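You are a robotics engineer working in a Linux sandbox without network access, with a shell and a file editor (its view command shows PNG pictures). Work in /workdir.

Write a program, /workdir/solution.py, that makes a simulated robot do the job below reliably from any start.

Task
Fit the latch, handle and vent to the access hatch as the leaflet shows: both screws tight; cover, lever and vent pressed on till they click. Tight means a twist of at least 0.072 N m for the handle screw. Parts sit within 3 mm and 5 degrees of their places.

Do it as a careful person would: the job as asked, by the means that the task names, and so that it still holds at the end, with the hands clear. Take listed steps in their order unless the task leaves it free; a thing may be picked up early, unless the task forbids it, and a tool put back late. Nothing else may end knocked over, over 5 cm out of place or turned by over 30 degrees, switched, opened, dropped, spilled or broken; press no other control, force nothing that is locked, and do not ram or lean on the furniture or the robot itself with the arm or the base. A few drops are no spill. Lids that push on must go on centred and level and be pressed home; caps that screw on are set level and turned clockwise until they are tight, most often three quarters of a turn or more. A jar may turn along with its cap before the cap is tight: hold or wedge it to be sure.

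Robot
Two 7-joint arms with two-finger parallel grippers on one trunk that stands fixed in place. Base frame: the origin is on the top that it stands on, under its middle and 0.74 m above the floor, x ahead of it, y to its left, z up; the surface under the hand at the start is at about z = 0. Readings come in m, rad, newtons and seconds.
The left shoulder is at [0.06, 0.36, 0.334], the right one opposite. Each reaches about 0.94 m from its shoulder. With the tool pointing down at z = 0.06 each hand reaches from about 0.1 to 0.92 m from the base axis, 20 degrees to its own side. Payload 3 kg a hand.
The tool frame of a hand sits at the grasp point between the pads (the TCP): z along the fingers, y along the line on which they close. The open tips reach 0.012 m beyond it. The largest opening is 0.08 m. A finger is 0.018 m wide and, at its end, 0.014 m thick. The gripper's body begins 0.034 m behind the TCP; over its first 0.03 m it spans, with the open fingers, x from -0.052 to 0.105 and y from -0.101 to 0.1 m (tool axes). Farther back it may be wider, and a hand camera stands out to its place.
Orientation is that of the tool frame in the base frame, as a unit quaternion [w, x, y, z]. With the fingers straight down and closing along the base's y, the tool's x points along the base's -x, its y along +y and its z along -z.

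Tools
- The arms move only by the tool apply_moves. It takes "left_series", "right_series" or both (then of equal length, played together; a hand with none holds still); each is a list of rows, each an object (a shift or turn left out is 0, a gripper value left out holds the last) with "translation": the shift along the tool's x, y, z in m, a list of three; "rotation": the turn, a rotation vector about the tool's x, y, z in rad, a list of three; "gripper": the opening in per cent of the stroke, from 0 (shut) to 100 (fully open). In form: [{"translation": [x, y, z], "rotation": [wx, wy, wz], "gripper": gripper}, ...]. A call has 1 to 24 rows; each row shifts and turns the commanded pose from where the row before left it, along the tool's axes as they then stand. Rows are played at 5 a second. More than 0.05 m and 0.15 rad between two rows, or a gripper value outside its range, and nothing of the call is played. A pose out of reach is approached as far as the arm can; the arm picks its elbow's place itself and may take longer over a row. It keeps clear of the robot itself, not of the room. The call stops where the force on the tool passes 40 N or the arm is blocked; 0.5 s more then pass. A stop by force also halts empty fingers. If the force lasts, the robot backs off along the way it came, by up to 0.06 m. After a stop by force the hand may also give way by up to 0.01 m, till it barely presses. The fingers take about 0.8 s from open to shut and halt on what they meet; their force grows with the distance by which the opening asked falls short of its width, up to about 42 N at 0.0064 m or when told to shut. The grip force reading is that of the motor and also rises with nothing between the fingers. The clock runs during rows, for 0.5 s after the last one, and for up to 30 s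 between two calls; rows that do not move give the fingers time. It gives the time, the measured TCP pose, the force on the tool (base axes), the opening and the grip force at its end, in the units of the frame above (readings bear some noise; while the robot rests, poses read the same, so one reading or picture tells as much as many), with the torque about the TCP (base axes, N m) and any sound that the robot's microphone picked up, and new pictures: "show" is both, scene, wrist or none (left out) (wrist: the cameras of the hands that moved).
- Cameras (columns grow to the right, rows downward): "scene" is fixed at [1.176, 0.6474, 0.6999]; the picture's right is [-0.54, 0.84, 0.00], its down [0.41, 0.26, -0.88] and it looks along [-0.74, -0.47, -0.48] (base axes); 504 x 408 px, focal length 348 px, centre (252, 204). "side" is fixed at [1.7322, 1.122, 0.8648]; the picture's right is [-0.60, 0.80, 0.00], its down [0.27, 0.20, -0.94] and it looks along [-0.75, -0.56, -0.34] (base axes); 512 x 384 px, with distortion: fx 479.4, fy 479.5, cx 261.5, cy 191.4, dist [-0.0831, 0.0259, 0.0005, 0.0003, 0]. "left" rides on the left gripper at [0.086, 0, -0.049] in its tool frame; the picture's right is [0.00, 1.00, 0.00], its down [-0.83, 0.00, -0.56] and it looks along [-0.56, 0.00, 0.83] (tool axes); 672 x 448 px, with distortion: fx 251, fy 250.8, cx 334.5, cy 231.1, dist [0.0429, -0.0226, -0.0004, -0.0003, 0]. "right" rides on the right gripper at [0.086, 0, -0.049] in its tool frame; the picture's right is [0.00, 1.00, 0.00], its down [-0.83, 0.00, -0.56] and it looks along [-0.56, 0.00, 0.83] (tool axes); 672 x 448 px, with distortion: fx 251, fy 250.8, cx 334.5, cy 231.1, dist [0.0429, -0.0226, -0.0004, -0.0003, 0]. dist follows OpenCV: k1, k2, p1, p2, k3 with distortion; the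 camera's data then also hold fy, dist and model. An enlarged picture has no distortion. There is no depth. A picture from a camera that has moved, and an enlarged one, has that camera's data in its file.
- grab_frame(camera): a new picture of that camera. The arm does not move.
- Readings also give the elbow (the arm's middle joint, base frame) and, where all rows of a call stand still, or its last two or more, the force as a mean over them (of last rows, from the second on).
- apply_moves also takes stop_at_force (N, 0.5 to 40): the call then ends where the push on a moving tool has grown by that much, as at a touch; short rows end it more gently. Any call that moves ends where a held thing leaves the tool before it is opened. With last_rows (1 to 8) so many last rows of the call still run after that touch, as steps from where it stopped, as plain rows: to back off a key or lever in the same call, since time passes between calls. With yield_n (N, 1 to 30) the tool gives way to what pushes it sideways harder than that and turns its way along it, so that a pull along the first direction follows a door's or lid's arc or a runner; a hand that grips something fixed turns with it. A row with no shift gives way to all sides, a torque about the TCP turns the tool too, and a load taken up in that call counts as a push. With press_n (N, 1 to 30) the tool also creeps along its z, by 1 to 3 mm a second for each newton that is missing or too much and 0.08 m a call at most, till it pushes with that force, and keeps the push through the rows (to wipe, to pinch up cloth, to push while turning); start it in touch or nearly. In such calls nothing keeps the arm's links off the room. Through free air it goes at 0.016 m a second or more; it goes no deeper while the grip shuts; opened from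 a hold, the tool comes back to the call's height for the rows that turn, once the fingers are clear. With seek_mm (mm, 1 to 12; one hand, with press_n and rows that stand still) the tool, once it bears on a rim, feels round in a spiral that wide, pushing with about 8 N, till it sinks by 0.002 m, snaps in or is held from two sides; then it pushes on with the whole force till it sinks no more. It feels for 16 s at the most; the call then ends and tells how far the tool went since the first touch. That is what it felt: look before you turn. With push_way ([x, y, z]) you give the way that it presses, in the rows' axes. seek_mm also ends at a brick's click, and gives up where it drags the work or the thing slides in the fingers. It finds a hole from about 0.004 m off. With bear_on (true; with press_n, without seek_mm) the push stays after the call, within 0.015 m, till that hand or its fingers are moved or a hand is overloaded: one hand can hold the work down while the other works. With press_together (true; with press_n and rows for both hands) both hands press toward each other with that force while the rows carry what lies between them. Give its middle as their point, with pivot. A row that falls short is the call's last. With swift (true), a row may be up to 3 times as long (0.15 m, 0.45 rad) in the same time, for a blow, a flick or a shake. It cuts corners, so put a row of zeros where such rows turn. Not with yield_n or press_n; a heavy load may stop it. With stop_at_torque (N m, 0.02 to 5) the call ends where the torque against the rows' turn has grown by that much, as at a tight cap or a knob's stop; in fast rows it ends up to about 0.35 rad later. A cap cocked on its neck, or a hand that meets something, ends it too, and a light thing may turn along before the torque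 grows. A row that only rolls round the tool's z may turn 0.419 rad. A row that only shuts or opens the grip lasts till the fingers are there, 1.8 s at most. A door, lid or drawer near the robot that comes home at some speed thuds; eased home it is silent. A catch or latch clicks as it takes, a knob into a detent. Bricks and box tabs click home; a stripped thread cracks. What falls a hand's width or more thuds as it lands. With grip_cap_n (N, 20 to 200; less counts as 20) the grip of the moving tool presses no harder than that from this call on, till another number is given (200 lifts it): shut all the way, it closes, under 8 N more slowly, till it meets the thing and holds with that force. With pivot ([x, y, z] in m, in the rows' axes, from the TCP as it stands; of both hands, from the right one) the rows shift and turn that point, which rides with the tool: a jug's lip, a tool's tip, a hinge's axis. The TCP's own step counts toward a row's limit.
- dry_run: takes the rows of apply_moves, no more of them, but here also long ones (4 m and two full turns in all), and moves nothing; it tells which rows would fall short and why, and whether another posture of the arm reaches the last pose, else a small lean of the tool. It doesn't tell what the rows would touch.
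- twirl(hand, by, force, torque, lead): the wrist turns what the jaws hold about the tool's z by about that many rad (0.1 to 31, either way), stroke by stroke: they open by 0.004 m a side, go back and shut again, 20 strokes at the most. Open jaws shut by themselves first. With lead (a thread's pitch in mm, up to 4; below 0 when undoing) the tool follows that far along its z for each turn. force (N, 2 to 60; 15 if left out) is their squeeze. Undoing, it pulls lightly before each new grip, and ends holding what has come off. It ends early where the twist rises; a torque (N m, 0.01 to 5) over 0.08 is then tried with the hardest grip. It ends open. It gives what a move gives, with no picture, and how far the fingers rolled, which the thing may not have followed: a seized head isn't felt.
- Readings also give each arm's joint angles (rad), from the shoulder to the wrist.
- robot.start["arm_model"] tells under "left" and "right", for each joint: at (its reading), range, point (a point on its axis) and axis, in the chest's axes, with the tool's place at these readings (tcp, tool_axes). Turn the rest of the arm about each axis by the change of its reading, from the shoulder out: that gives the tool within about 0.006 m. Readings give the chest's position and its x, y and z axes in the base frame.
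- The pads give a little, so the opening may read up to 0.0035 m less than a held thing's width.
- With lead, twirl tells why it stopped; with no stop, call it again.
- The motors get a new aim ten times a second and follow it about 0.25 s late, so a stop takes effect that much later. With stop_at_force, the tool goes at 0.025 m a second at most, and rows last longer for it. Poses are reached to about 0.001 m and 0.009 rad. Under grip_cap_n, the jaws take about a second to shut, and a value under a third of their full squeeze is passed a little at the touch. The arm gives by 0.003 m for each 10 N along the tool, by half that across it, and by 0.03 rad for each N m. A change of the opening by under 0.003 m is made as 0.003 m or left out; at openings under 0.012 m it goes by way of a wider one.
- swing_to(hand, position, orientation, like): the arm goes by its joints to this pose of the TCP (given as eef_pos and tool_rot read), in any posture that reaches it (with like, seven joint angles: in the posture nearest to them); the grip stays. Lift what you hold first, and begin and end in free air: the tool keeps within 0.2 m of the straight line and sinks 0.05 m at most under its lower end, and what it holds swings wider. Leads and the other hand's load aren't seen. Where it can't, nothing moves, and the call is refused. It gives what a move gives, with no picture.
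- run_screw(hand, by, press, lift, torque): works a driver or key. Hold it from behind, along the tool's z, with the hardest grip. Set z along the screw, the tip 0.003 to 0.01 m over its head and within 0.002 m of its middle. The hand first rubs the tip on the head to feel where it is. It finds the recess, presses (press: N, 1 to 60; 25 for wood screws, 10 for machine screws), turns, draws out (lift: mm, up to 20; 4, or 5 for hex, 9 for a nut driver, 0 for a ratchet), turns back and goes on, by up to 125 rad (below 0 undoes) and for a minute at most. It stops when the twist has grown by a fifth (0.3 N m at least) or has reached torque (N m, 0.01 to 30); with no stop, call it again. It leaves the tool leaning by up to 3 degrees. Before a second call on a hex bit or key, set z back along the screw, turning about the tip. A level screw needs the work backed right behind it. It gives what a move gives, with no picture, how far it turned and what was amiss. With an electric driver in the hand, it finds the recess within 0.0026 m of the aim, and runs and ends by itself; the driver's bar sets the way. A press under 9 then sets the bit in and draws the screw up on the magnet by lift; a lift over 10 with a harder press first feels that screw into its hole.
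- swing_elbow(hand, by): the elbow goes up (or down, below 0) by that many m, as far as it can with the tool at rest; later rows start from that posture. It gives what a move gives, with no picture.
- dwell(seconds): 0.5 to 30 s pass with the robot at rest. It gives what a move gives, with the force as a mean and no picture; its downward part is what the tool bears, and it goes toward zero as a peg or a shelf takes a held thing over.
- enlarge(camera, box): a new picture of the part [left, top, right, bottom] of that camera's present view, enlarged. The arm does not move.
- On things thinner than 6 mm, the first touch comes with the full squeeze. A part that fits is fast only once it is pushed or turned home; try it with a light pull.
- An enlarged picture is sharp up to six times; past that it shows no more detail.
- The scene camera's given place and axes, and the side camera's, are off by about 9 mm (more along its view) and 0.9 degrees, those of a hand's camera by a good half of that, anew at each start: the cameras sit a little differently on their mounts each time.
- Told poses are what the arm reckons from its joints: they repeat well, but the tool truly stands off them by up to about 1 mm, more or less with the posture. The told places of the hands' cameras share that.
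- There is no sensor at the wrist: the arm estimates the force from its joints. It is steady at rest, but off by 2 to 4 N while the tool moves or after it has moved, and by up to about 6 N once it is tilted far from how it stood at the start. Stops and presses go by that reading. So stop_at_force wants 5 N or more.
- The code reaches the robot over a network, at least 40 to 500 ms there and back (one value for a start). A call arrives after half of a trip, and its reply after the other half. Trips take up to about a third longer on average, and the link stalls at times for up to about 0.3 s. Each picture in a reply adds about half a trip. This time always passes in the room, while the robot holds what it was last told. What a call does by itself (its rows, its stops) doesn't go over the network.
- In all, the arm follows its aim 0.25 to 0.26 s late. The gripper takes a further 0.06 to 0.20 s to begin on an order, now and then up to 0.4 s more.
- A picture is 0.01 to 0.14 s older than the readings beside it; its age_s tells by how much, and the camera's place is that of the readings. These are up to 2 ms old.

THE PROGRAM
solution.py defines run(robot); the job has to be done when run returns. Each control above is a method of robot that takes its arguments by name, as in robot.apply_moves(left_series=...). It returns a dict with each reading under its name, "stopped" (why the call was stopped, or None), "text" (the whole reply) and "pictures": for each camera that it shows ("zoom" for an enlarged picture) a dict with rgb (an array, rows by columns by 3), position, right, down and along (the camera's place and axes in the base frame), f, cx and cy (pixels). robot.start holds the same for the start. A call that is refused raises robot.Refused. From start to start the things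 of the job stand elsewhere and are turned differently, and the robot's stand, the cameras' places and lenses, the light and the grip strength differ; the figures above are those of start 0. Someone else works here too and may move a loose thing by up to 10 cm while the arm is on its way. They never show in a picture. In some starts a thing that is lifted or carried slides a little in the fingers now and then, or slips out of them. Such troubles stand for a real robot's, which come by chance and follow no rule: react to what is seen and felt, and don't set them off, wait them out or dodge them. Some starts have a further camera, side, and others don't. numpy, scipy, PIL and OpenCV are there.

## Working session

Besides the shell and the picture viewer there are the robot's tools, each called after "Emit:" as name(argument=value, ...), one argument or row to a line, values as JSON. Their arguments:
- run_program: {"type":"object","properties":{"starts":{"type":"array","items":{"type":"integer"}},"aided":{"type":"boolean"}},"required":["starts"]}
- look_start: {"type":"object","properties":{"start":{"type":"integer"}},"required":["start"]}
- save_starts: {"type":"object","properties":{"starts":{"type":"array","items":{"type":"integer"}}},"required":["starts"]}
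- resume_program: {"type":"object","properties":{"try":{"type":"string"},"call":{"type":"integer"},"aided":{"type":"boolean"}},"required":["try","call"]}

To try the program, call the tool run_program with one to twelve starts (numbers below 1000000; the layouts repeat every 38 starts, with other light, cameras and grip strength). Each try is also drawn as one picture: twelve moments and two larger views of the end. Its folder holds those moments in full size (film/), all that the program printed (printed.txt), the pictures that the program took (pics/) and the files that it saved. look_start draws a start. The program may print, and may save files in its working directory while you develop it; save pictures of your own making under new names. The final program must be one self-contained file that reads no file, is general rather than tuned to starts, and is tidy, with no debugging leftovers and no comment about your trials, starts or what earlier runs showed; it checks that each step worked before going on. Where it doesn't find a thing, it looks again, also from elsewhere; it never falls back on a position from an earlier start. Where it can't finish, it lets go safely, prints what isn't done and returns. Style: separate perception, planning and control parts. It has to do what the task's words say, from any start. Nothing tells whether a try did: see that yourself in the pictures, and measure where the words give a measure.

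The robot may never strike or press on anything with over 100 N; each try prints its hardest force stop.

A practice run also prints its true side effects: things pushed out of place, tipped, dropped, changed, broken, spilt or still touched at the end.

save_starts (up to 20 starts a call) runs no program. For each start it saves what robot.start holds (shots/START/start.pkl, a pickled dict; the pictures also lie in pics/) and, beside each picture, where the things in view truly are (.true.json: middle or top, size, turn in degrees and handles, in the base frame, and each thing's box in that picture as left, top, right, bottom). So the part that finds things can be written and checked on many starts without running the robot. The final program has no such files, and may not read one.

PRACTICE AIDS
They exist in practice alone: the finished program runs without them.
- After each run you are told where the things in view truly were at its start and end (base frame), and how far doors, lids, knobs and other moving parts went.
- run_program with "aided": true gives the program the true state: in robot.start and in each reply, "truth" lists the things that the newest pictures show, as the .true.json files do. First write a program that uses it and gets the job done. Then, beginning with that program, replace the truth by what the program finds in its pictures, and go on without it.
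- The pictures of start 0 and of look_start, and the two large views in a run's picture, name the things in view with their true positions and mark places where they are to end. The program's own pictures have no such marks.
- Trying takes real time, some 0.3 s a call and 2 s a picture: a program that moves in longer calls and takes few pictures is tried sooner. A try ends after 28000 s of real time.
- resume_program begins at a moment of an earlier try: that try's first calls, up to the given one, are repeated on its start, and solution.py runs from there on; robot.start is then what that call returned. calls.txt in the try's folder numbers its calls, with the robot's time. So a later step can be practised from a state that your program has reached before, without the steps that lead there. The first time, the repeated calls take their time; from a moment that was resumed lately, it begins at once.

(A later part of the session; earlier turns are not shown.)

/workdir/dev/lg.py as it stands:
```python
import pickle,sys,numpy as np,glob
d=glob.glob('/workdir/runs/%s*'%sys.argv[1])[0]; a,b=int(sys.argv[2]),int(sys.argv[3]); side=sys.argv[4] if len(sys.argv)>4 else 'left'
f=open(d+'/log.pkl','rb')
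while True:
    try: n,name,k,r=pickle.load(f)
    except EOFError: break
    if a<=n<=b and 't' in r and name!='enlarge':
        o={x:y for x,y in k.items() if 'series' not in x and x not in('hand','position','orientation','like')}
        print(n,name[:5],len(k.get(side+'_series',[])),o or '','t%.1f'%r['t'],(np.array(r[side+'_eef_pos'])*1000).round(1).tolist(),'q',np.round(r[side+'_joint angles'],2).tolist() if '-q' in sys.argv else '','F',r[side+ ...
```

```bash
cd /workdir; cat dev/o1 | cut -c1-260; sed -n 9,24p dev/cpu.log; cut -c1-170 runs/032_start78/log.txt | head -120
```

```text
0 spi:22/22 ros:30/30 (fir:7/7) fir:46/37 way:second screw HATCH [90. -0.] 0 (sec:7/8) sec:46/38 (lev:1/0) lev:45/45 63s
1 (lat:8/8) spi:23/22 (fir:1/1) fir:46/37 (sec:0/0) sec:46/37 (lev:7/7) <45/45> lev:0/0 70s
2 park latch [520, -30] park cassette [535, 60] HATCH [15. 60.] 75 spi:23/23 (fir:8/7) fir:46/38 (sec:38/38) sec:46/38 (lev:30/30) lev:45/45 49s
3 park latch [520, 15] HATCH [ 45. 120.] 15 spi:22/23 way:first screw HATCH [  0. -30.] 0 (fir:1/1) fir:46/38 way:second screw [no way 0] FAIL second screw 55s
4 (fir:8/7) fir:46/37 (sec:16/16) sec:46/37 (lev:7/8) <45/45> lev:0/0 45s
5 (fir:1/1) fir:46/37 way:second screw HATCH [60.  0.] 0 (sec:8/8) sec:46/38 (lev:10/8) <45/45> lev:0/0 way:vent HATCH [-15.  30.] 15 81s
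6 spi:23/22 (fir:1/1) fir:46/37 (sec:0/0) sec:46/37 (lev:8/15) lev:45/45 ven:23/22 43s
7 spi:23/22 way:cassette HATCH [-0. 45.] 30 cas:30/30 (fir:1/1) fir:46/37 (sec:8/8) sec:46/37 (lev:8/7) <30/60> lev:0/0 75s
8 spi:22/23 (fir:1/1) fir:46/37 (sec:31/31) sec:46/37 <45/45> lev:7/8 39s
9 spi:22/22 (fir:1/1) fir:46/37 (sec:7/7) sec:46/37 lev:23/23 28s
10 spi:22/23 (fir:0/0) fir:46/38 (sec:8/8) sec:46/38 (lev:16/8) <45/45> lev:0/0 45s
11 spi:23/23 (fir:8/7) fir:46/38 (sec:31/31) sec:46/38 (lev:37/52) lev:30/60 49s
12 spi:23/22 (fir:7/7) fir:46/37 (sec:7/7) sec:46/37 lev:22/23 36s
13 way:first screw park vent [520, 135] HATCH [45. -0.] 0 (fir:22/22) fir:46/37 (sec:31/31) sec:46/37 <36/52> lev:7/7 ven:23/22 47s
14 spi:22/23 (fir:1/1) fir:46/38 (sec:1/1) sec:46/38 (lev:21/15) <45/45> lev:0/0 46s
15 park latch [520, 45] HATCH [-30.  90.] 30 spi:22/22 ros:44/45 (fir:22/22) fir:46/37 way:second screw [no way 17] FAIL second screw 54s
16 (lat:7/8) spi:23/22 (fir:7/8) fir:46/37 (sec:8/8) sec:46/37 (lev:31/30) <30/60> lev:7/7 55s
17 spi:23/22 (fir:23/23) fir:46/37 (sec:8/8) sec:46/37 (lev:2/0) <45/45> lev:7/8 36s
18 spi:22/22 (fir:16/16) fir:46/37 (sec:8/8) sec:46/37 (lev:13/22) <45/45> lev:0/0 41s
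19 spi:23/23 (fir:1/1) fir:46/38 (sec:1/1) sec:46/37 (lev:15/15) <45/45> lev:0/0 43s
20 [no hatch move] 2s
21 spi:22/23 (fir:1/1) fir:46/38 (sec:1/1) sec:46/38 (lev:15/15) <45/45> lev:0/0 48s
22 spi:23/23 (fir:8/8) fir:46/38 (sec:7/7) sec:46/38 way:lever [no way 1] FAIL lever 32s
23 park latch [505, 210] park first screw [535, 0] park rose cover [400, 165] HATCH [ 0. 75.] 45 spi:23/22 (fir:15/0) fir:46/38 (sec:7/7) sec:46/38 (lev:27/0) lev:45/45 52s
24 spi:23/23 way:first screw HATCH [45. 15.] 0 (fir:8/8) fir:46/38 (sec:7/7) sec:46/38 (lev:14/15) lev:45/45 way:vent HATCH [-15.  30.] 15 ven:30/30 62s
25 spi:23/23 (fir:29/29) fir:46/38 (sec:29/29) sec:46/38 (lev:23/0) lev:30/60 43s
26 spi:22/23 (fir:14/14) fir:46/38 way:second screw HATCH [45. -0.] 0 (sec:37/37) sec:46/38 lev:24/45 38s
27 spi:22/23 (fir:7/8) fir:46/38 (sec:16/16) sec:46/38 lev:2/7 33s
28 spi:22/23 (fir:1/1) fir:46/38 way:second screw HATCH [45.  0.] 0 (sec:22/22) sec:46/38 lev:14/60 52s
29 spi:23/23 way:first screw HATCH [60. -0.] 0 (fir:8/7) fir:46/38 (sec:1/1) sec:46/37 <24/7> lev:0/0 48s
30 spi:23/22 (fir:1/1) fir:46/37 (sec:14/14) sec:46/37 <38/53> lev:0/0 39s
31 spi:22/23 (fir:1/1) fir:46/38 (sec:2/2) sec:46/38 way:lever [no way 0] FAIL lever 28s
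32 spi:22/23 ros:23/23 (fir:14/14) fir:46/38 (sec:1/1) sec:46/38 (lev:10/7) <45/45> lev:0/0 43s
33 spi:23/23 (fir:0/0) fir:46/38 (sec:31/31) sec:46/37 (lev:24/22) <45/45> lev:0/0 35s
34 spi:22/23 (fir:1/1) fir:46/38 (sec:1/1) sec:46/38 (lev:22/23) <45/45> lev:0/0 35s
35 spi:23/23 ros:30/30 (fir:8/7) fir:46/38 (sec:8/8) sec:46/38 (lev:7/8) <45/45> lev:0/0 38s
36 (fir:7/7) fir:46/38 way:second screw HATCH [30. -0.] 0 (sec:16/16) sec:46/38 lev:7/8 ven:22/22 35s
37 spi:22/23 way:cassette park lever [235, 210] HATCH [-30.   0.] 0 (cas:38/38) (fir:7/8) fir:46/38 (sec:23/23) sec:46/38 <45/45> lev:0/0 74s
06:54:09
  PID USER      PR  NI    VIRT    RES    SHR S  %CPU  %MEM     TIME+ COMMAND
 9430 agent     20   0 1645484   1.2g  56816 R  47.5  30.9   0:19.74 python3.13
 9435 agent     20   0 1397064 810144  57004 R  47.5  19.9   0:20.60 python3.13
 9424 agent     20   0 1321448 937004  56880 R  34.6  23.0   0:23.07 python3.13
 9439 agent     20   0  620300 235672  56760 R  34.6   5.8   0:17.84 python3.13
 9393 agent     20   0  518832 136204  52156 R  30.2   3.3   1:36.91 python3.13
Mem:            3984        3421         424          13         371         562
06:55:09
  PID USER      PR  NI    VIRT    RES    SHR S  %CPU  %MEM     TIME+ COMMAND
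 9393 agent     20   0  542484 159924  52156 R 104.1   3.9   2:31.57 python3.13
    1 root      10 -10   72400  18464  10052 S   0.0   0.5   1:34.59 process_a+
    2 root      20   0       0      0      0 S   0.0   0.0   0:00.01 kthreadd
    3 root      20   0       0      0      0 S   0.0   0.0   0:00.00 pool_work+
    4 root       0 -20       0      0      0 I   0.0   0.0   0:00.00 kworker/R+
Mem:            3984        1278        2489          13         450        2706
STEP 0 find the hatch and the parts real 0
  #42 t62 SURVEY left mount [4.6 8.8 -3.4][-0.6 0.1 -0.0] missing []
 ck 1 call 42
STEP 1 fit the latch real 89
  #42 t62 PARK latch
  #46 t87 1 confirm latch s0.85 sh1.00 d [0.4 0.5 0.2][0.2 -0.1 -0.0]
  #46 t87 TAKE latch lean 8 open 28  tcp [0.0 26.7 14.4]
  #48 t90 2 glance latch s0.85 sh1.00 d [-0.5 0.2 0.3][-0.0 0.0 -0.2]
  #53 t100 3 measure_load latch s0.81 sh0.70 d [-1.8 0.1 -1.0][-0.0 -0.5 0.1]
  #53 t100 gap 19.6
  #54 t102 REPLY stopped (left hand): the held thing left the tool; the comma  z 97.8 F [1.0 -0.1 -1.8]
Trouble while trying to fit the latch: the latch slipped out of the fingers.
  #59 t110 4 locate_hatch hatch s0.90 sh0.91 d [0.1 0.1 0.0][-0.0 -0.0 -0.0]
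  #63 t119 5 refit_hatch hatch s0.90 sh0.31 d [0.0 0.1 0.0][0.0 0.0 0.1]
  #63 t119 6 inspect latch s0.61 sh0.24 d [-0.0 0.8 -1.1][-2.9 2.1 -0.2]
  #63 t119 7 inspect latch s0.86 sh0.14 d [0.4 1.9 0.4][7.8 1.8 -0.1]
  #63 t119 PARK cassette
  #67 t129 8 confirm cassette s0.87 sh1.00 d [-0.4 0.3 0.0][-0.0 -0.1 -0.6]
  #67 t129 TAKE cassette lean 0 open 32  tcp [0.0 0.0 14.1]
  #69 t132 9 glance cassette s0.80 sh1.00 d [0.6 -0.5 -0.1][0.0 0.0 0.4]
  #74 t142 10 measure_load cassette s0.81 sh0.77 d [-1.3 0.1 -0.8][-0.1 0.6 0.0]
  #74 t142 gap 22.8
  #76 t146 11 measure_load cassette s0.71 sh0.77 d [-0.1 0.0 0.1][0.1 0.2 -0.0]
  #78 t150 LETGO cassette lean 1 F [0.1 -0.3 -0.4] at [-318.2 -14.3 1.0][0.2 -0.1 -126.7]
  #80 t153 DRAG [221.1 -6.1 -0.0][0.0 0.0 -173.4] -> [236.0 53.9 -0.0][0.0 0.0 -98.4]
  #84 t160 12 refit_hatch hatch s0.95 sh0.22 d [-0.1 -0.3 -0.0][0.0 0.0 0.0]
  #96 t185 13 locate_hatch hatch s0.15 sh1.00 d [-0.0 -3.9 0.0][-0.0 -0.0 -0.4]
  #96 t185 14 locate_hatch hatch s0.88 sh0.96 d [0.0 -0.3 0.0][0.0 -0.0 0.0]
  #100 t192 15 refit_hatch hatch s0.95 sh0.22 d [-0.2 -0.3 -0.0][0.0 0.0 -0.1]
  #111 t210 16 locate_hatch hatch s0.86 sh1.00 d [5.8 -2.7 0.0][0.0 -0.0 -4.0]
  #114 t216 17 refit_hatch hatch s0.95 sh0.22 d [-0.4 -0.2 0.0][-0.0 -0.0 0.0]
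  #124 t233 18 locate_hatch hatch s0.87 sh1.00 d [2.6 -0.4 0.0][0.0 -0.0 -1.0]
  #128 t239 19 refit_hatch hatch s0.94 sh0.22 d [-0.2 0.1 -0.0][0.0 0.0 -0.1]
  #139 t257 20 locate_hatch hatch s0.87 sh1.00 d [2.0 -0.3 0.0][0.0 -0.0 -0.6]
  #143 t263 21 refit_hatch hatch s0.96 sh0.22 d [-0.1 -0.1 -0.0][0.0 0.0 -0.0]
  #154 t281 22 locate_hatch hatch s0.87 sh1.00 d [1.6 -0.3 0.0][-0.0 -0.0 -0.3]
  #158 t290 23 confirm latch s0.66 sh0.18 d [-1.6 0.2 0.1][-0.0 0.1 0.0]
  #158 t290 24 confirm latch s0.66 sh0.19 d [-0.9 -0.5 0.0][1.4 -7.1 -0.0]
  #168 t305 25 confirm latch s0.94 sh1.00 d [-0.4 0.1 0.1][0.1 -0.1 -0.1]
  #168 t305 TAKE latch lean 0 open 28  tcp [0.0 43.0 16.7]
  #170 t307 26 glance latch s0.92 sh1.00 d [0.4 -0.1 0.4][-0.0 -0.0 -0.0]
  #175 t317 27 measure_load latch s0.89 sh0.84 d [-2.2 0.2 -1.3][0.3 0.3 -0.4]
  #175 t317 gap 19.6
  #177 t322 28 measure_load latch s0.91 sh0.84 d [-0.0 -0.1 0.2][-0.0 -0.6 0.1]
  #178 t322 29 refit_hatch hatch s0.87 sh0.05 d [0.1 -0.2 -0.0][0.0 -0.0 0.2]
  #180 t324 30 measure_load latch s0.88 sh0.83 d [-0.1 -0.0 0.1][-0.0 -0.0 -0.0]
  #181 t324 31 refit_hatch hatch s0.36 sh0.01 d [0.1 -0.3 -0.0][0.0 -0.0 0.1]
  #183 t330 LETGO latch lean 0 F [2.6 -0.9 -0.8] at [-62.3 65.0 23.3][0.1 0.2 -0.1]
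  #195 t350 32 refit_hatch hatch s0.87 sh0.32 d [-0.2 -0.0 0.0][0.0 0.0 -0.2]
  #195 t350 33 inspect latch s0.89 sh0.52 d [0.3 0.2 -0.9][0.5 1.1 0.2]
 ck 2 call 195
STEP 2 fit the spindle real 321
REFUSED swing_to {'hand': '', 'position': [0.238, 0.282, 0.122], 'orientation': [0.0, 0.383, 0.924, 0.0], 'like': [2.138, 0.297, -1.966, 2.89, -2.48, -0.455, 1.902]} from
REFUSED swing_to {'hand': '', 'position': [0.238, 0.282, 0.122], 'orientation': [0.0, 0.383, 0.924, 0.0], 'like': [2.138, 0.297, -1.966, 2.89, -2.48, -0.455, 1.902]} from
  #199 t359 REPLY  left hand out of reach, approached as far as the arm can: row 6 (row 6: the arm would meet the robot's body; short by 0.002 m and 0.087 rad) z 121.4 F 
  #200 t359 34 confirm spindle s0.81 sh0.79 d [0.5 0.8 0.5][0.3 0.0 -3.8]
  #200 t359 TAKE spindle lean 22 open 16  tcp [0.0 1.1 29.8]
  #206 t380 35 glance spindle s0.91 sh0.76 d [-0.2 -0.1 0.5][-0.0 -0.0 4.8]
  #211 t388 36 measure_load spindle s0.75 sh0.58 d [-3.0 0.3 -0.2][0.1 -3.6 1.1]
  #211 t388 gap 8.0
REFUSED swing_to {'hand': '', 'position': [0.582, 0.243, 0.147], 'orientation': [-0.175, -0.632, 0.742, -0.142], 'like': [0.955, 0.438, -0.872, 2.185, 1.0, 0.996, 0.822]}
REFUSED swing_to {'hand': '', 'position': [0.557, 0.277, 0.222], 'orientation': [-0.036, 0.653, -0.648, 0.39], 'like': [1.26, -0.102, -1.067, 2.525, 1.76, 0.287, 0.08]} f
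REFUSED swing_to {'hand': '', 'position': [0.582, 0.243, 0.147], 'orientation': [-0.175, -0.632, 0.742, -0.142], 'like': [0.955, 0.438, -0.872, 2.185, 1.0, 0.996, 0.822]}
  #214 t401 37 measure_load spindle s0.70 sh0.59 d [0.3 0.1 0.6][-0.1 1.3 -0.1]
  #215 t401 38 refit_hatch hatch s0.85 sh0.28 d [-0.1 0.2 0.0][-0.0 -0.0 -0.1]
  #217 t402 39 measure_load spindle s0.78 sh0.73 d [0.6 0.1 1.1][0.2 2.5 0.1]
  #218 t402 40 refit_hatch hatch s0.85 sh0.27 d [0.3 0.2 0.0][-0.0 -0.0 0.0]
Trouble while trying to fit the spindle: the spindle has slid in the fingers.
  #223 t410 41 locate_hatch hatch s0.89 sh0.98 d [0.1 0.3 0.0][0.0 -0.0 -0.0]
  #225 t413 42 measure_load spindle s0.68 sh0.77 d [-0.2 0.0 1.8][-0.1 0.2 -0.3]
  #225 t413 43 measure_load spindle s0.91 sh0.60 d [-0.1 -0.2 -4.7][-0.3 -1.1 -0.5]
  #226 t413 44 refit_hatch hatch s0.91 sh0.37 d [-0.1 0.1 0.0][0.0 -0.0 0.1]
Trouble while trying to fit the spindle: the spindle has slid in the fingers.
  #230 t420 REPLY stopped (left hand): the held thing left the tool; the comma heard: thud z 402.4 F [-0.8 -0.1 0.9]
Trouble while trying to fit the spindle: the spindle slipped out of the fingers.
  #231 t421 REPLY  heard: thud z 401.9 F [-0.3 0.2 0.9]
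  #235 t427 45 locate_hatch hatch s0.85 sh1.00 d [0.2 -0.1 0.0][0.0 -0.0 -0.0]
  #239 t433 46 refit_hatch hatch s0.95 sh0.32 d [-0.3 0.1 0.0][0.0 -0.0 -0.1]
  #239 t433 47 inspect spindle s0.27 sh0.63 d [-0.6 0.5 6.3][-0.5 -0.9 -0.0]
  #239 t433 48 inspect spindle s0.37 sh0.60 d [-4.0 -0.1 4.6][0.1 -8.8 -3.3]
  #250 t453 49 confirm spindle s0.27 sh0.79 d [-3.4 0.3 -0.1][-0.0 0.0 4.7]
  #250 t453 50 confirm spindle s0.26 sh0.88 d [-6.8 -1.2 -2.4][4.8 -11.5 3.8]
  #254 t458 51 confirm spindle s0.26 sh0.79 d [-3.8 1.7 -0.0][0.0 -0.0 5.3]
  #254 t458 52 confirm spindle s0.28 sh0.74 d [-5.9 -0.9 -4.0][8.9 -9.3 9.8]
  #258 t463 53 confirm spindle s0.27 sh0.90 d [-3.8 -2.2 -0.0][-0.0 -0.0 -8.4]
  #258 t463 54 confirm spindle s0.25 sh0.84 d [-7.1 -4.6 -4.1][-2.1 -10.8 -5.1]
  #262 t470 55 locate_hatch hatch s0.91 sh1.00 d [0.2 -0.1 0.0][-0.0 -0.0 0.0]
  #292 t518 56 confirm spindle s0.52 sh1.00 d [-0.4 -0.1 -0.1][-0.1 -0.0 0.1]
  #292 t518 57 confirm spindle s0.56 sh1.00 d [-0.9 -3.1 -0.7][-0.5 -15.9 0.6]
  #296 t522 58 confirm spindle s0.54 sh1.00 d [-0.0 0.1 -0.0][-0.1 0.1 0.1]
  #296 t522 59 confirm spindle s0.58 sh1.00 d [-0.6 -0.7 -0.7][-1.4 -15.8 1.5]
REFUSED swing_to {'hand': '', 'position': [0.282, 0.344, 0.159], 'orientation': [0.1, 0.983, -0.1, 0.115], 'like': [1.111, -0.676, -0.935, 2.967, 2.291, -0.486, 0.762]} f
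REFUSED swing_to {'hand': '', 'position': [0.282, 0.344, 0.159], 'orientation': [0.1, 0.983, -0.1, 0.115], 'like': [1.111, -0.676, -0.935, 2.967, 2.291, -0.486, 0.762]} f
  #303 t546 60 confirm spindle s0.53 sh1.00 d [-0.1 -0.4 -0.0][-0.0 0.2 0.1]
  #303 t546 61 confirm spindle s0.56 sh1.00 d [-0.6 -0.1 -2.7][-1.8 -14.7 1.6]
  #307 t552 62 locate_hatch hatch s0.89 sh1.00 d [-0.3 0.1 0.0][-0.0 -0.0 0.0]
  #338 t606 63 confirm spindle s0.55 sh1.00 d [0.5 0.8 -0.0][0.1 -0.5 -0.2]
  #338 t606 64 confirm spindle s0.57 sh1.00 d [1.1 0.3 1.2][0.2 -11.0 -0.4]
  #345 t620 65 confirm spindle s0.57 sh1.00 d [0.4 -0.7 0.1][-0.1 -0.9 0.0]
  #345 t620 66 confirm spindle s0.60 sh1.00 d [0.7 -0.6 0.4][-1.3 -3.0 0.9]
REFUSED swing_to {'hand': '', 'position': [0.217, 0.262, 0.125], 'orientation': [-0.0, 0.981, -0.194, -0.001], 'like': [2.268, 0.419, -1.999, 2.955, -2.31, -0.523, -0.918
REFUSED swing_to {'hand': '', 'position': [0.217, 0.262, 0.125], 'orientation': [-0.0, 0.981, -0.194, -0.001], 'like': [2.268, 0.419, -1.999, 2.955, -2.31, -0.523, -0.918
  #347 t625 REPLY  left hand out of reach, approached as far as the arm can: row 2 (row 2: the arm would meet the robot's body; short by 0.004 m and 0.0 rad) z 102.0 F [0
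REFUSED swing_to {'hand': '', 'position': [0.242, 0.332, 0.13], 'orientation': [0.0, 0.966, 0.258, -0.01], 'like': [1.951, 0.331, -2.054, 2.909, -2.492, -0.502, -0.198]} 
REFUSED swing_to {'hand': '', 'position': [0.237, 0.298, 0.137], 'orientation': [-0.006, 0.999, 0.033, -0.012], 'like': [2.159, 0.35, -2.053, 2.886, -2.522, -0.534, -0.41
REFUSED swing_to {'hand': '', 'position': [0.242, 0.332, 0.13], 'orientation': [0.0, 0.966, 0.258, -0.01], 'like': [1.951, 0.331, -2.054, 2.909, -2.492, -0.502, -0.198]} 
  #354 t640 67 confirm spindle s0.32 sh1.00 d [-1.1 0.6 -0.1][0.0 -0.0 0.0]
  #354 t640 68 confirm spindle s0.46 sh0.68 d [-1.4 -1.8 -6.0][1.8 9.4 0.1]
  #358 t653 69 confirm spindle s0.50 sh0.98 d [-0.7 -1.8 0.1][-0.1 -0.5 2.8]
  #358 t653 70 confirm spindle s0.47 sh0.91 d [4.0 -2.2 1.6][18.9 11.2 0.9]
  #358 t653 MAKEWAY spindle False
Trouble while trying to fit the spindle: the hand can't get at the spindle.
  #362 t665 71 locate_hatch hatch s0.91 sh1.00 d [0.2 0.5 0.0][-0.0 -0.0 -0.1]
  #386 t699 72 review spindle s0.58 sh1.00 d [1.0 -1.1 -0.0][0.0 -0.1 -0.2]
  #386 t699 73 review cassette s0.69 sh1.00 d [-2.1 0.4 0.0][-0.0 0.1 -0.2]
  #386 t699 74 review plate s0.82 sh1.00 d [3.7 -0.8 0.2][0.1 -0.1 1.1]
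  #386 t699 75 review screw s0.66 sh1.00 d [0.6 1.4 -0.0][0.0 -0.0 -1.3]
  #386 t699 76 review screw s0.59 sh1.00 d [0.5 0.7 -0.1][-0.0 -0.1 -0.2]
  #386 t699 77 review cover s0.79 sh1.00 d [0.4 1.5 0.1][0.0 0.0 -0.2]
  #386 t699 78 review lever s0.73 sh1.00 d [1.0 1.3 0.1][0.1 0.2 0.1]
```

```bash
cd /workdir; grep REFUSED runs/032_start*/log.txt | sed 's/.*\] \([A-Za-z].*\)$/\1/' | sort | uniq -c | cut -c1-250; python3 dev/lg.py 032_start78 80 154 left -q | grep -v swing | cut -c1-150 | head -50; grep -v "measure_load screw\|REFUSED" runs/032_start83/log.txt | cut -c1-150 | sed -n 22,150p
```

```text
     28 it found no way there; nothing moved
80 apply 10  t153.4 [826.9, 183.4, 94.6] q [0.22, 1.09, 0.02, 0.96, -0.01, 1.08, -0.04] F [-0.4, -0.9, -3.8] gap 28.8 
81 apply 1  t154.8 [826.9, 183.4, 94.4] q [0.22, 1.09, 0.02, 0.96, -0.01, 1.08, -0.04] F [-0.4, -0.9, -3.9] gap 69.8 
85 apply 12 {'stop_at_force': 8} t163.0 [444.1, 197.8, 49.6] q [-1.03, 0.95, 1.21, 2.52, -1.43, 0.87, -1.71] F [-0.6, 0.3, -0.1] gap 69.8 
86 apply 1 {'grip_cap_n': 200} t164.7 [443.9, 199.2, 49.1] q [-1.03, 0.95, 1.21, 2.52, -1.43, 0.87, -1.71] F [-1.6, 4.8, 1.1] gap 59.2 
87 apply 24  t170.2 [430.0, 155.9, 47.9] q [-0.9, 0.94, 1.19, 2.5, -1.41, 0.86, -0.69] F [0.0, -2.8, -2.7] gap 64.6 
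88 apply 9  t172.6 [447.8, 141.3, 48.0] q [-0.83, 0.94, 1.17, 2.43, -1.38, 0.86, -0.35] F [-0.2, -4.4, -0.9] gap 63.8 
89 apply 1  t174.2 [447.5, 142.0, 49.0] q [-0.83, 0.94, 1.17, 2.44, -1.38, 0.86, -0.32] F [-0.3, -0.9, -1.3] gap 69.2 
90 apply 6  t176.0 [447.2, 142.6, 93.3] q [-0.93, 0.87, 1.31, 2.47, -1.25, 0.89, -0.38] F [-1.1, 0.4, -0.9] gap 69.2 
91 apply 1  t177.1 [447.2, 142.7, 93.4] q [-0.93, 0.87, 1.31, 2.47, -1.25, 0.89, -0.38] F [-0.8, 0.5, -1.3] gap 80.0 
97 apply 1  t187.8 [454.8, 158.1, 254.7] q [0.22, -0.21, 0.25, 2.52, 0.07, 0.83, 0.81] F [1.9, -0.6, 0.3] gap 70.0 
101 apply 12 {'stop_at_force': 8} t195.6 [447.4, 135.2, 49.6] q [-0.78, 0.88, 1.14, 2.43, -1.32, 0.81, -0.52] F [0.7, -0.9, -0.9] gap 70.0 
102 apply 1 {'grip_cap_n': 200} t197.5 [446.6, 135.5, 48.8] q [-0.78, 0.88, 1.13, 2.43, -1.33, 0.8, -0.51] F [-3.0, 0.4, -0.5] gap 59.2 
103 apply 6  t199.5 [447.5, 140.5, 49.0] q [-0.79, 0.87, 1.13, 2.44, -1.33, 0.78, -0.36] F [1.5, -3.1, 0.0] gap 60.4 
104 apply 1  t200.5 [447.8, 142.3, 49.5] q [-0.79, 0.86, 1.13, 2.44, -1.32, 0.78, -0.34] F [-0.1, 0.0, -0.2] gap 69.4 
105 apply 6  t202.3 [447.6, 142.9, 93.6] q [-0.9, 0.8, 1.28, 2.48, -1.2, 0.83, -0.4] F [-0.7, -1.3, -1.5] gap 69.4 
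106 apply 1  t203.4 [447.5, 142.5, 93.9] q [-0.9, 0.8, 1.28, 2.48, -1.2, 0.83, -0.4] F [-0.5, -1.2, -1.2] gap 80.0 
112 apply 1  t212.3 [455.0, 157.2, 254.6] q [-0.72, -0.51, 1.17, 2.48, 0.58, 0.96, 0.44] F [0.4, -0.2, -1.5] gap 70.0 
115 apply 12 {'stop_at_force': 8} t218.9 [449.8, 139.9, 51.0] q [-0.76, 0.82, 1.11, 2.43, -1.28, 0.75, -0.45] F [-1.8, -0.1, 1.0] gap 70.0 
116 apply 1 {'grip_cap_n': 200} t220.6 [448.5, 140.0, 50.3] q [-0.76, 0.82, 1.11, 2.44, -1.28, 0.75, -0.45] F [-4.7, 0.3, 1.3] gap 59.2 
117 apply 4  t222.1 [448.0, 140.9, 50.3] q [-0.77, 0.82, 1.11, 2.44, -1.29, 0.74, -0.38] F [2.1, -3.3, -0.2] gap 59.4 
118 apply 1  t223.1 [447.1, 141.6, 50.1] q [-0.77, 0.82, 1.11, 2.44, -1.29, 0.74, -0.35] F [0.4, -1.3, -1.1] gap 69.6 
119 apply 6  t225.0 [447.5, 142.1, 95.7] q [-0.88, 0.74, 1.26, 2.48, -1.15, 0.78, -0.43] F [-2.0, -1.0, -1.1] gap 69.6 
120 apply 1  t226.2 [447.4, 141.9, 95.5] q [-0.88, 0.74, 1.26, 2.48, -1.15, 0.78, -0.43] F [-1.9, -0.8, -1.0] gap 80.0 
125 apply 1  t234.8 [455.7, 157.4, 254.6] q [0.25, -0.2, 0.22, 2.51, 0.06, 0.83, 0.82] F [1.0, -0.2, -0.2] gap 70.0 
129 apply 12 {'stop_at_force': 8} t242.6 [449.6, 141.1, 49.9] q [-0.79, 0.87, 1.13, 2.43, -1.32, 0.79, -0.39] F [-1.7, -0.3, 0.1] gap 70.0 
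130 apply 1 {'grip_cap_n': 200} t244.2 [448.8, 141.1, 49.9] q [-0.8, 0.88, 1.14, 2.43, -1.33, 0.8, -0.39] F [-3.3, 1.7, 0.9] gap 59.2 
131 apply 2  t245.3 [448.3, 140.9, 49.8] q [-0.8, 0.87, 1.14, 2.44, -1.34, 0.79, -0.36] F [1.5, -1.7, -1.2] gap 59.2 
132 apply 1  t246.4 [447.6, 141.3, 49.2] q [-0.79, 0.87, 1.13, 2.44, -1.33, 0.8, -0.34] F [-1.0, -1.7, -0.5] gap 69.2 
133 apply 6  t248.2 [447.6, 141.7, 93.5] q [-0.9, 0.8, 1.28, 2.48, -1.2, 0.83, -0.4] F [-0.9, -0.6, -0.8] gap 69.2 
134 apply 1  t249.3 [447.4, 141.3, 93.8] q [-0.9, 0.82, 1.29, 2.47, -1.21, 0.85, -0.4] F [-0.4, -0.1, -0.5] gap 80.0 
140 apply 1  t258.9 [456.2, 157.3, 254.4] q [0.23, -0.21, 0.24, 2.51, 0.06, 0.83, 0.82] F [0.5, 0.8, -0.9] gap 70.0 
144 apply 12 {'stop_at_force': 8} t266.7 [450.0, 140.6, 49.7] q [-0.77, 0.84, 1.12, 2.43, -1.3, 0.77, -0.39] F [1.1, 1.4, 0.3] gap 70.0 
145 apply 1 {'grip_cap_n': 200} t268.4 [449.2, 140.8, 49.2] q [-0.77, 0.84, 1.11, 2.44, -1.31, 0.77, -0.38] F [-0.8, 3.4, 1.1] gap 59.2 
146 apply 2  t269.5 [448.4, 140.9, 49.2] q [-0.77, 0.84, 1.11, 2.44, -1.31, 0.76, -0.36] F [4.7, -0.7, 0.2] gap 59.2 
147 apply 1  t270.5 [447.5, 141.5, 49.3] q [-0.77, 0.83, 1.11, 2.44, -1.3, 0.77, -0.34] F [1.4, 1.1, -0.9] gap 69.0 
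148 apply 6  t272.4 [447.3, 141.6, 93.8] q [-0.89, 0.78, 1.27, 2.48, -1.18, 0.82, -0.41] F [1.5, -0.3, 0.5] gap 69.0 
149 apply 1  t273.5 [447.3, 141.6, 93.6] q [-0.89, 0.78, 1.27, 2.48, -1.18, 0.82, -0.41] F [1.6, -0.4, 0.4] gap 80.0 
  #89 t162 12 measure_load spindle s0.92 sh0.59 d [1.2 -0.2 -0.8][0.1 0.1 0.1]
  #89 t162 gap 8.2
  #92 t170 13 measure_load spindle s0.91 sh0.59 d [0.4 -0.0 -0.2][-0.1 0.0 -0.2]
  #93 t170 14 refit_hatch hatch s0.85 sh0.37 d [0.2 -0.2 -0.0][-0.0 0.0 -0.1]
  #95 t172 15 measure_load spindle s0.91 sh0.61 d [0.6 0.0 -0.5][-0.0 -0.2 -0.1]
  #96 t172 16 refit_hatch hatch s0.83 sh0.33 d [-0.3 -0.0 -0.0][0.0 0.0 -0.0]
  #98 t177 REPLY row 14 (left hand): touch as was asked; the commanded pose n  z 83.8 F [2.5 0.1 2.0]
  #100 t179 REPLY row 2 (left hand): touch as was asked; the commanded pose no  z 83.7 F [2.4 -0.5 1.5]
  #100 t179 LETGO spindle lean 22 F [2.4 -0.5 1.5] at [-62.6 38.6 56.2][0.3 0.2 -0.2]
  #109 t193 17 refit_hatch hatch s0.90 sh0.30 d [-0.1 -0.2 -0.0][0.0 0.0 -0.0]
  #109 t193 18 inspect spindle s0.79 sh0.58 d [-1.4 1.2 1.4][0.1 0.1 -2.3]
 ck 3 call 109
STEP 3 fit the cassette real 198
  #113 t200 19 confirm cassette s0.76 sh1.00 d [0.6 -0.6 -0.1][0.1 0.1 -1.3]
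  #113 t200 MAKEWAY cassette False
  #113 t200 DRAG [237.7 18.1 -0.0][0.0 -0.0 0.5] -> [207.7 18.1 -0.0][-0.0 -0.0 0.5]
  #116 t216 20 refit_hatch hatch s0.95 sh0.24 d [0.1 -0.3 0.0][0.0 0.0 0.1]
  #126 t235 21 locate_hatch hatch s0.88 sh0.99 d [-1.8 0.1 0.0][0.0 0.0 -0.0]
  #131 t242 22 confirm cassette s0.78 sh1.00 d [0.6 0.1 -0.1][0.0 0.1 0.3]
  #131 t242 TAKE cassette lean 45 open 32  tcp [6.3 6.2 13.6]
  #135 t260 23 glance cassette s0.85 sh1.00 d [0.0 0.8 0.2][-0.0 -0.0 0.0]
Trouble while trying to fit the cassette: the fingers met something on their way to the cassette.
  #144 t278 24 locate_hatch hatch s0.89 sh0.99 d [0.2 0.3 0.0][0.0 0.0 -0.0]
  #150 t287 25 confirm cassette s0.78 sh1.00 d [-0.1 -0.6 -0.0][-0.0 0.1 0.3]
  #150 t287 TAKE cassette lean 45 open 32  tcp [6.3 6.2 13.6]
  #154 t309 26 glance cassette s0.85 sh1.00 d [0.1 0.3 0.0][-0.0 0.0 0.0]
  #161 t321 27 measure_load cassette s0.81 sh0.82 d [0.2 -0.3 2.5][0.1 -0.6 -0.1]
  #161 t321 gap 21.8
  #164 t326 28 measure_load cassette s0.83 sh0.82 d [-0.2 0.0 0.1][-0.0 -0.2 0.0]
  #165 t326 29 refit_hatch hatch s0.89 sh0.40 d [0.6 -0.8 -0.0][0.0 0.0 -0.1]
  #167 t327 30 measure_load cassette s0.82 sh0.82 d [0.1 -0.0 -0.0][0.0 0.4 0.1]
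  #168 t327 31 refit_hatch hatch s0.87 sh0.40 d [-0.2 -0.1 -0.0][0.0 0.0 -0.0]
  #170 t332 LETGO cassette lean 45 F [1.0 0.6 1.0] at [-62.0 38.5 54.2][-0.1 -0.0 -75.1]
  #177 t343 32 refit_hatch hatch s0.90 sh0.30 d [-0.1 0.3 -0.0][0.0 0.0 0.0]
  #177 t343 33 inspect cassette s0.69 sh0.84 d [-0.2 1.0 -0.9][3.6 2.1 -0.7]
  #177 t343 34 inspect cassette s0.68 sh0.85 d [-0.4 1.0 -0.7][4.1 2.7 -0.8]
 ck 4 call 177
STEP 4 fit the rose plate real 366
  #181 t350 35 confirm plate s0.90 sh1.00 d [0.6 -0.3 0.2][0.0 -0.1 -0.0]
  #181 t350 TAKE rose plate lean 0 open 60  tcp [0.0 0.0 16.7]
  #183 t353 36 glance plate s0.94 sh1.00 d [0.3 -0.2 0.6][0.0 -0.0 -0.0]
  #188 t363 37 measure_load plate s0.89 sh0.91 d [-0.5 -0.2 -0.4][0.1 -0.2 0.0]
  #188 t363 gap 51.5
  #190 t366 38 measure_load plate s0.82 sh0.91 d [-0.0 -0.0 0.0][0.1 0.1 0.0]
  #191 t366 39 refit_hatch hatch s0.96 sh0.25 d [-0.2 0.2 -0.0][-0.0 0.0 0.0]
  #193 t367 40 measure_load plate s0.78 sh0.91 d [-0.0 0.0 -0.0][-0.0 0.1 0.1]
  #194 t367 41 refit_hatch hatch s0.96 sh0.22 d [0.2 -0.2 -0.0][-0.0 0.0 -0.0]
  #196 t372 LETGO rose plate lean 0 F [2.7 -1.1 -0.2] at [-62.2 37.9 52.0][-0.0 0.1 179.9]
  #203 t381 42 refit_hatch hatch s0.70 sh0.16 d [-0.3 0.5 -0.0][0.0 -0.0 0.1]
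  #203 t381 43 inspect plate s0.90 sh0.82 d [-0.3 -0.2 -0.4][0.1 0.1 -0.1]
 ck 5 call 203
STEP 5 fit the first screw real 403
  #208 t388 44 confirm screw s0.83 sh1.00 d [0.3 -0.3 -0.0][0.1 0.1 2.2]
  #208 t388 TAKE first screw lean 1 open 17  tcp [8.9 -0.0 -1.7]
  #210 t398 45 glance screw s0.75 sh1.00 d [0.2 -0.0 0.5][0.0 0.0 -0.5]
  #215 t409 gap 7.8
  #219 t415 LETGO first screw lean 1 F [1.9 -0.1 1.3] at [64.9 61.1 60.6][-64.3 -64.4 -72.0]
  #226 t424 50 confirm screw s0.78 sh1.00 d [-0.6 -0.2 0.0][0.1 0.0 -0.0]
  #226 t424 TAKE first screw lean 46 open 17  tcp [8.7 -0.0 5.6]
  #229 t431 51 glance screw s0.66 sh1.00 d [-0.2 0.0 -0.5][0.0 -0.0 -0.7]
  #234 t439 gap 7.8
  #238 t444 56 refit_hatch plate s0.75 sh0.42 d [0.1 -0.2 -0.0][0.0 -0.0 0.1]
  #241 t446 59 refit_hatch plate s0.75 sh0.40 d [-0.1 -0.4 -0.0][0.0 -0.0 -0.0]
  #246 t453 LETGO first screw lean 37 F [1.2 0.1 -0.2] at [-81.9 37.8 76.5][0.2 -0.1 -0.1]
  #254 t464 62 refit_hatch plate s0.71 sh0.60 d [-0.1 0.4 -0.0][0.0 0.0 -0.2]
  #254 t464 63 inspect screw s0.52 sh0.88 d [1.3 -0.5 15.2][0.6 1.2 0.1]
  #254 t464 64 inspect screw s0.75 sh0.83 d [2.7 -0.3 11.9][0.6 12.8 0.1]
Trouble while trying to fit the first screw: the first screw is 1.3 mm beside its seat, 12.1 mm out of it and 13 degrees askew.
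  #258 t471 65 locate_hatch hatch s0.91 sh0.82 d [0.0 0.2 0.0][0.0 0.0 0.0]
  #263 t478 66 refit_hatch plate s0.71 sh0.60 d [-0.1 -0.0 -0.0][0.0 0.0 -0.1]
  #263 t478 67 inspect screw s0.80 sh0.82 d [2.9 -0.3 11.5][1.0 14.1 0.2]
  #268 t484 68 confirm screw s0.53 sh0.24 d [3.8 1.2 -0.1][-0.0 -0.3 2.2]
  #268 t484 69 confirm screw s0.80 sh0.85 d [0.0 -0.0 -0.1][-0.4 -0.0 0.4]
  #268 t484 TAKE first screw lean 22 open 17  tcp [0.5 -0.0 5.7]
  #270 t488 70 glance screw s0.78 sh0.83 d [0.3 -0.1 0.4][0.0 -0.0 -0.4]
  #275 t497 gap 7.8
  #278 t499 75 refit_hatch plate s0.70 sh0.59 d [-0.0 -0.0 -0.0][0.0 0.0 0.1]
  #281 t501 78 refit_hatch plate s0.67 sh0.45 d [0.3 -0.2 -0.0][-0.0 -0.0 0.1]
  #286 t508 LETGO first screw lean 9 F [1.9 0.1 0.6] at [-81.5 38.3 75.3][-0.2 4.9 0.2]
  #294 t519 81 refit_hatch plate s0.73 sh0.62 d [-0.3 0.6 -0.0][0.0 0.0 0.0]
  #294 t519 82 inspect screw s0.52 sh0.76 d [0.8 -0.6 0.1][-1.5 2.0 -0.1]
  #294 t519 83 inspect screw s0.55 sh0.74 d [3.0 -1.0 0.2][3.1 4.1 0.2]
 ck 6 call 294
STEP 6 fit the second screw real 547
  #296 t523 REPLY stopped (left hand): the arm was blocked (arm near the robot  z 94.5 F [2.5 -0.3 0.7]
  #300 t532 84 confirm screw s0.86 sh1.00 d [1.4 -0.7 0.1][0.0 -0.1 -0.6]
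  #300 t532 TAKE second screw lean 7 open 42 nudged tcp [9.8 -1.3 -7.9]
  #302 t546 85 glance screw s0.85 sh1.00 d [0.5 0.2 0.0][-0.0 0.0 -0.1]
  #307 t556 gap 25.0
Trouble while trying to fit the second screw: there is no place to put the second screw down.
  #315 t571 90 locate_hatch hatch s0.91 sh0.80 d [0.3 -0.2 0.0][0.0 0.0 -0.1]
Trouble while trying to fit the second screw: there is no place to put the second screw down.
  #319 t583 91 locate_hatch hatch s0.90 sh0.82 d [-0.1 -0.1 0.0][0.0 0.0 -0.0]
  #321 t595 REPLY row 23 (left hand): touch as was asked; the commanded pose n  z 74.9 F [3.3 -0.9 0.5]
  #323 t597 REPLY row 4 (left hand): touch as was asked; the commanded pose no  z 74.4 F [5.6 -0.9 0.5]
  #323 t597 LETGO second screw lean 0 F [5.6 -0.9 0.5] at [-77.5 -8.9 66.2][23.3 -82.2 119.6]
  #330 t608 92 confirm screw s0.50 sh0.96 d [-0.5 0.1 -0.1][0.0 0.0 5.0]
  #330 t608 93 confirm screw s0.46 sh0.98 d [-5.0 -2.0 -4.0][3.1 4.4 3.2]
  #341 t627 94 locate_hatch hatch s0.85 sh0.82 d [0.1 0.3 -0.0][0.0 0.0 -0.0]
  #370 t673 95 locate_hatch hatch s0.90 sh0.80 d [-0.1 -0.1 0.0][0.0 0.0 0.0]
Trouble while trying to fit the second screw: the second screw was not found.
  #398 t718 96 locate_hatch hatch s0.89 sh0.82 d [-0.1 -0.2 -0.0][-0.0 0.0 -0.0]
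  #402 t724 97 refit_hatch plate s0.80 sh0.68 d [0.1 0.4 -0.0][0.0 -0.0 0.1]
  #402 t724 98 inspect screw s0.49 sh0.62 d [1.5 1.3 -1.1][0.1 -1.2 -0.1]
  #402 t724 99 inspect screw s0.47 sh0.68 d [2.3 0.4 -2.1][-7.3 6.8 -0.2]
  #406 t729 100 refit_hatch plate s0.79 sh0.68 d [0.1 0.2 -0.0][0.0 -0.0 -0.0]
  #406 t729 101 inspect screw s0.62 sh0.62 d [0.7 1.3 -0.8][1.3 -1.3 -0.1]
  #406 t729 102 inspect screw s0.58 sh0.65 d [1.7 1.9 -1.1][6.3 -10.1 -0.5]
 ck 7 call 406
STEP 7 tighten the screws real 772
  #411 t736 103 take_driver driver s0.92 sh0.88 d [-1.1 -0.1 -0.2][-1.2 -0.6 91.1]
  #411 t736 TAKE driver lean 1 open 62  tcp [0.0 0.0 195.0]
  #414 t740 104 glance driver s0.89 sh0.90 d [-0.0 1.0 0.2][0.0 -0.0 0.3]
  #419 t750 105 measure_load driver s0.85 sh0.92 d [-0.1 -0.1 -0.2][-0.1 -0.0 -0.1]
  #419 t750 gap 42.1
  #421 t752 106 measure_load driver s0.80 sh0.92 d [0.1 -0.1 -0.0][0.1 0.1 0.2]
  #423 t753 107 glance screw s0.85 sh0.71 d [-2.5 -0.7 0.1][0.8 -1.0 -0.0]
  #424 t753 108 measure_load driver s0.83 sh0.92 d [-0.1 -0.0 0.0][-0.0 -0.0 0.0]
  #426 t755 109 glance screw s0.87 sh0.64 d [0.4 0.0 0.1][0.3 -0.4 0.0]
  #428 t782 REPLY the twist has grown heard: click | turned: 0.0 z 257.2 F [1.5 -0.7 -6.3]
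  #433 t789 110 locate_hatch hatch s0.85 sh0.66 d [-0.3 -0.2 0.0][0.0 0.0 -0.1]
  #435 t791 111 measure_load driver s0.83 sh0.92 d [1.2 -0.3 -0.3][0.1 0.4 0.0]
  #437 t793 112 glance screw s0.62 sh0.69 d [-1.3 0.3 -0.0][0.1 -0.0 0.0]
  #438 t793 113 measure_load driver s0.83 sh0.92 d [-0.0 0.0 -0.1][-0.0 -0.0 0.1]
  #440 t794 114 glance screw s0.61 sh0.39 d [0.0 -0.4 0.0][0.0 0.3 0.0]
  #442 t877 REPLY  turned: 0.0 z 233.0 F [2.9 -0.5 -5.3]
  #447 t884 115 locate_hatch hatch s0.18 sh0.66 d [-8.3 0.3 0.0][0.0 0.0 0.6]
  #447 t884 116 locate_hatch hatch s0.25 sh0.69 d [-2.6 0.7 0.0][0.0 -0.0 -1.6]
  #461 t903 117 locate_hatch hatch s0.19 sh0.40 d [-1.0 0.2 0.0][0.0 0.0 0.5]
```

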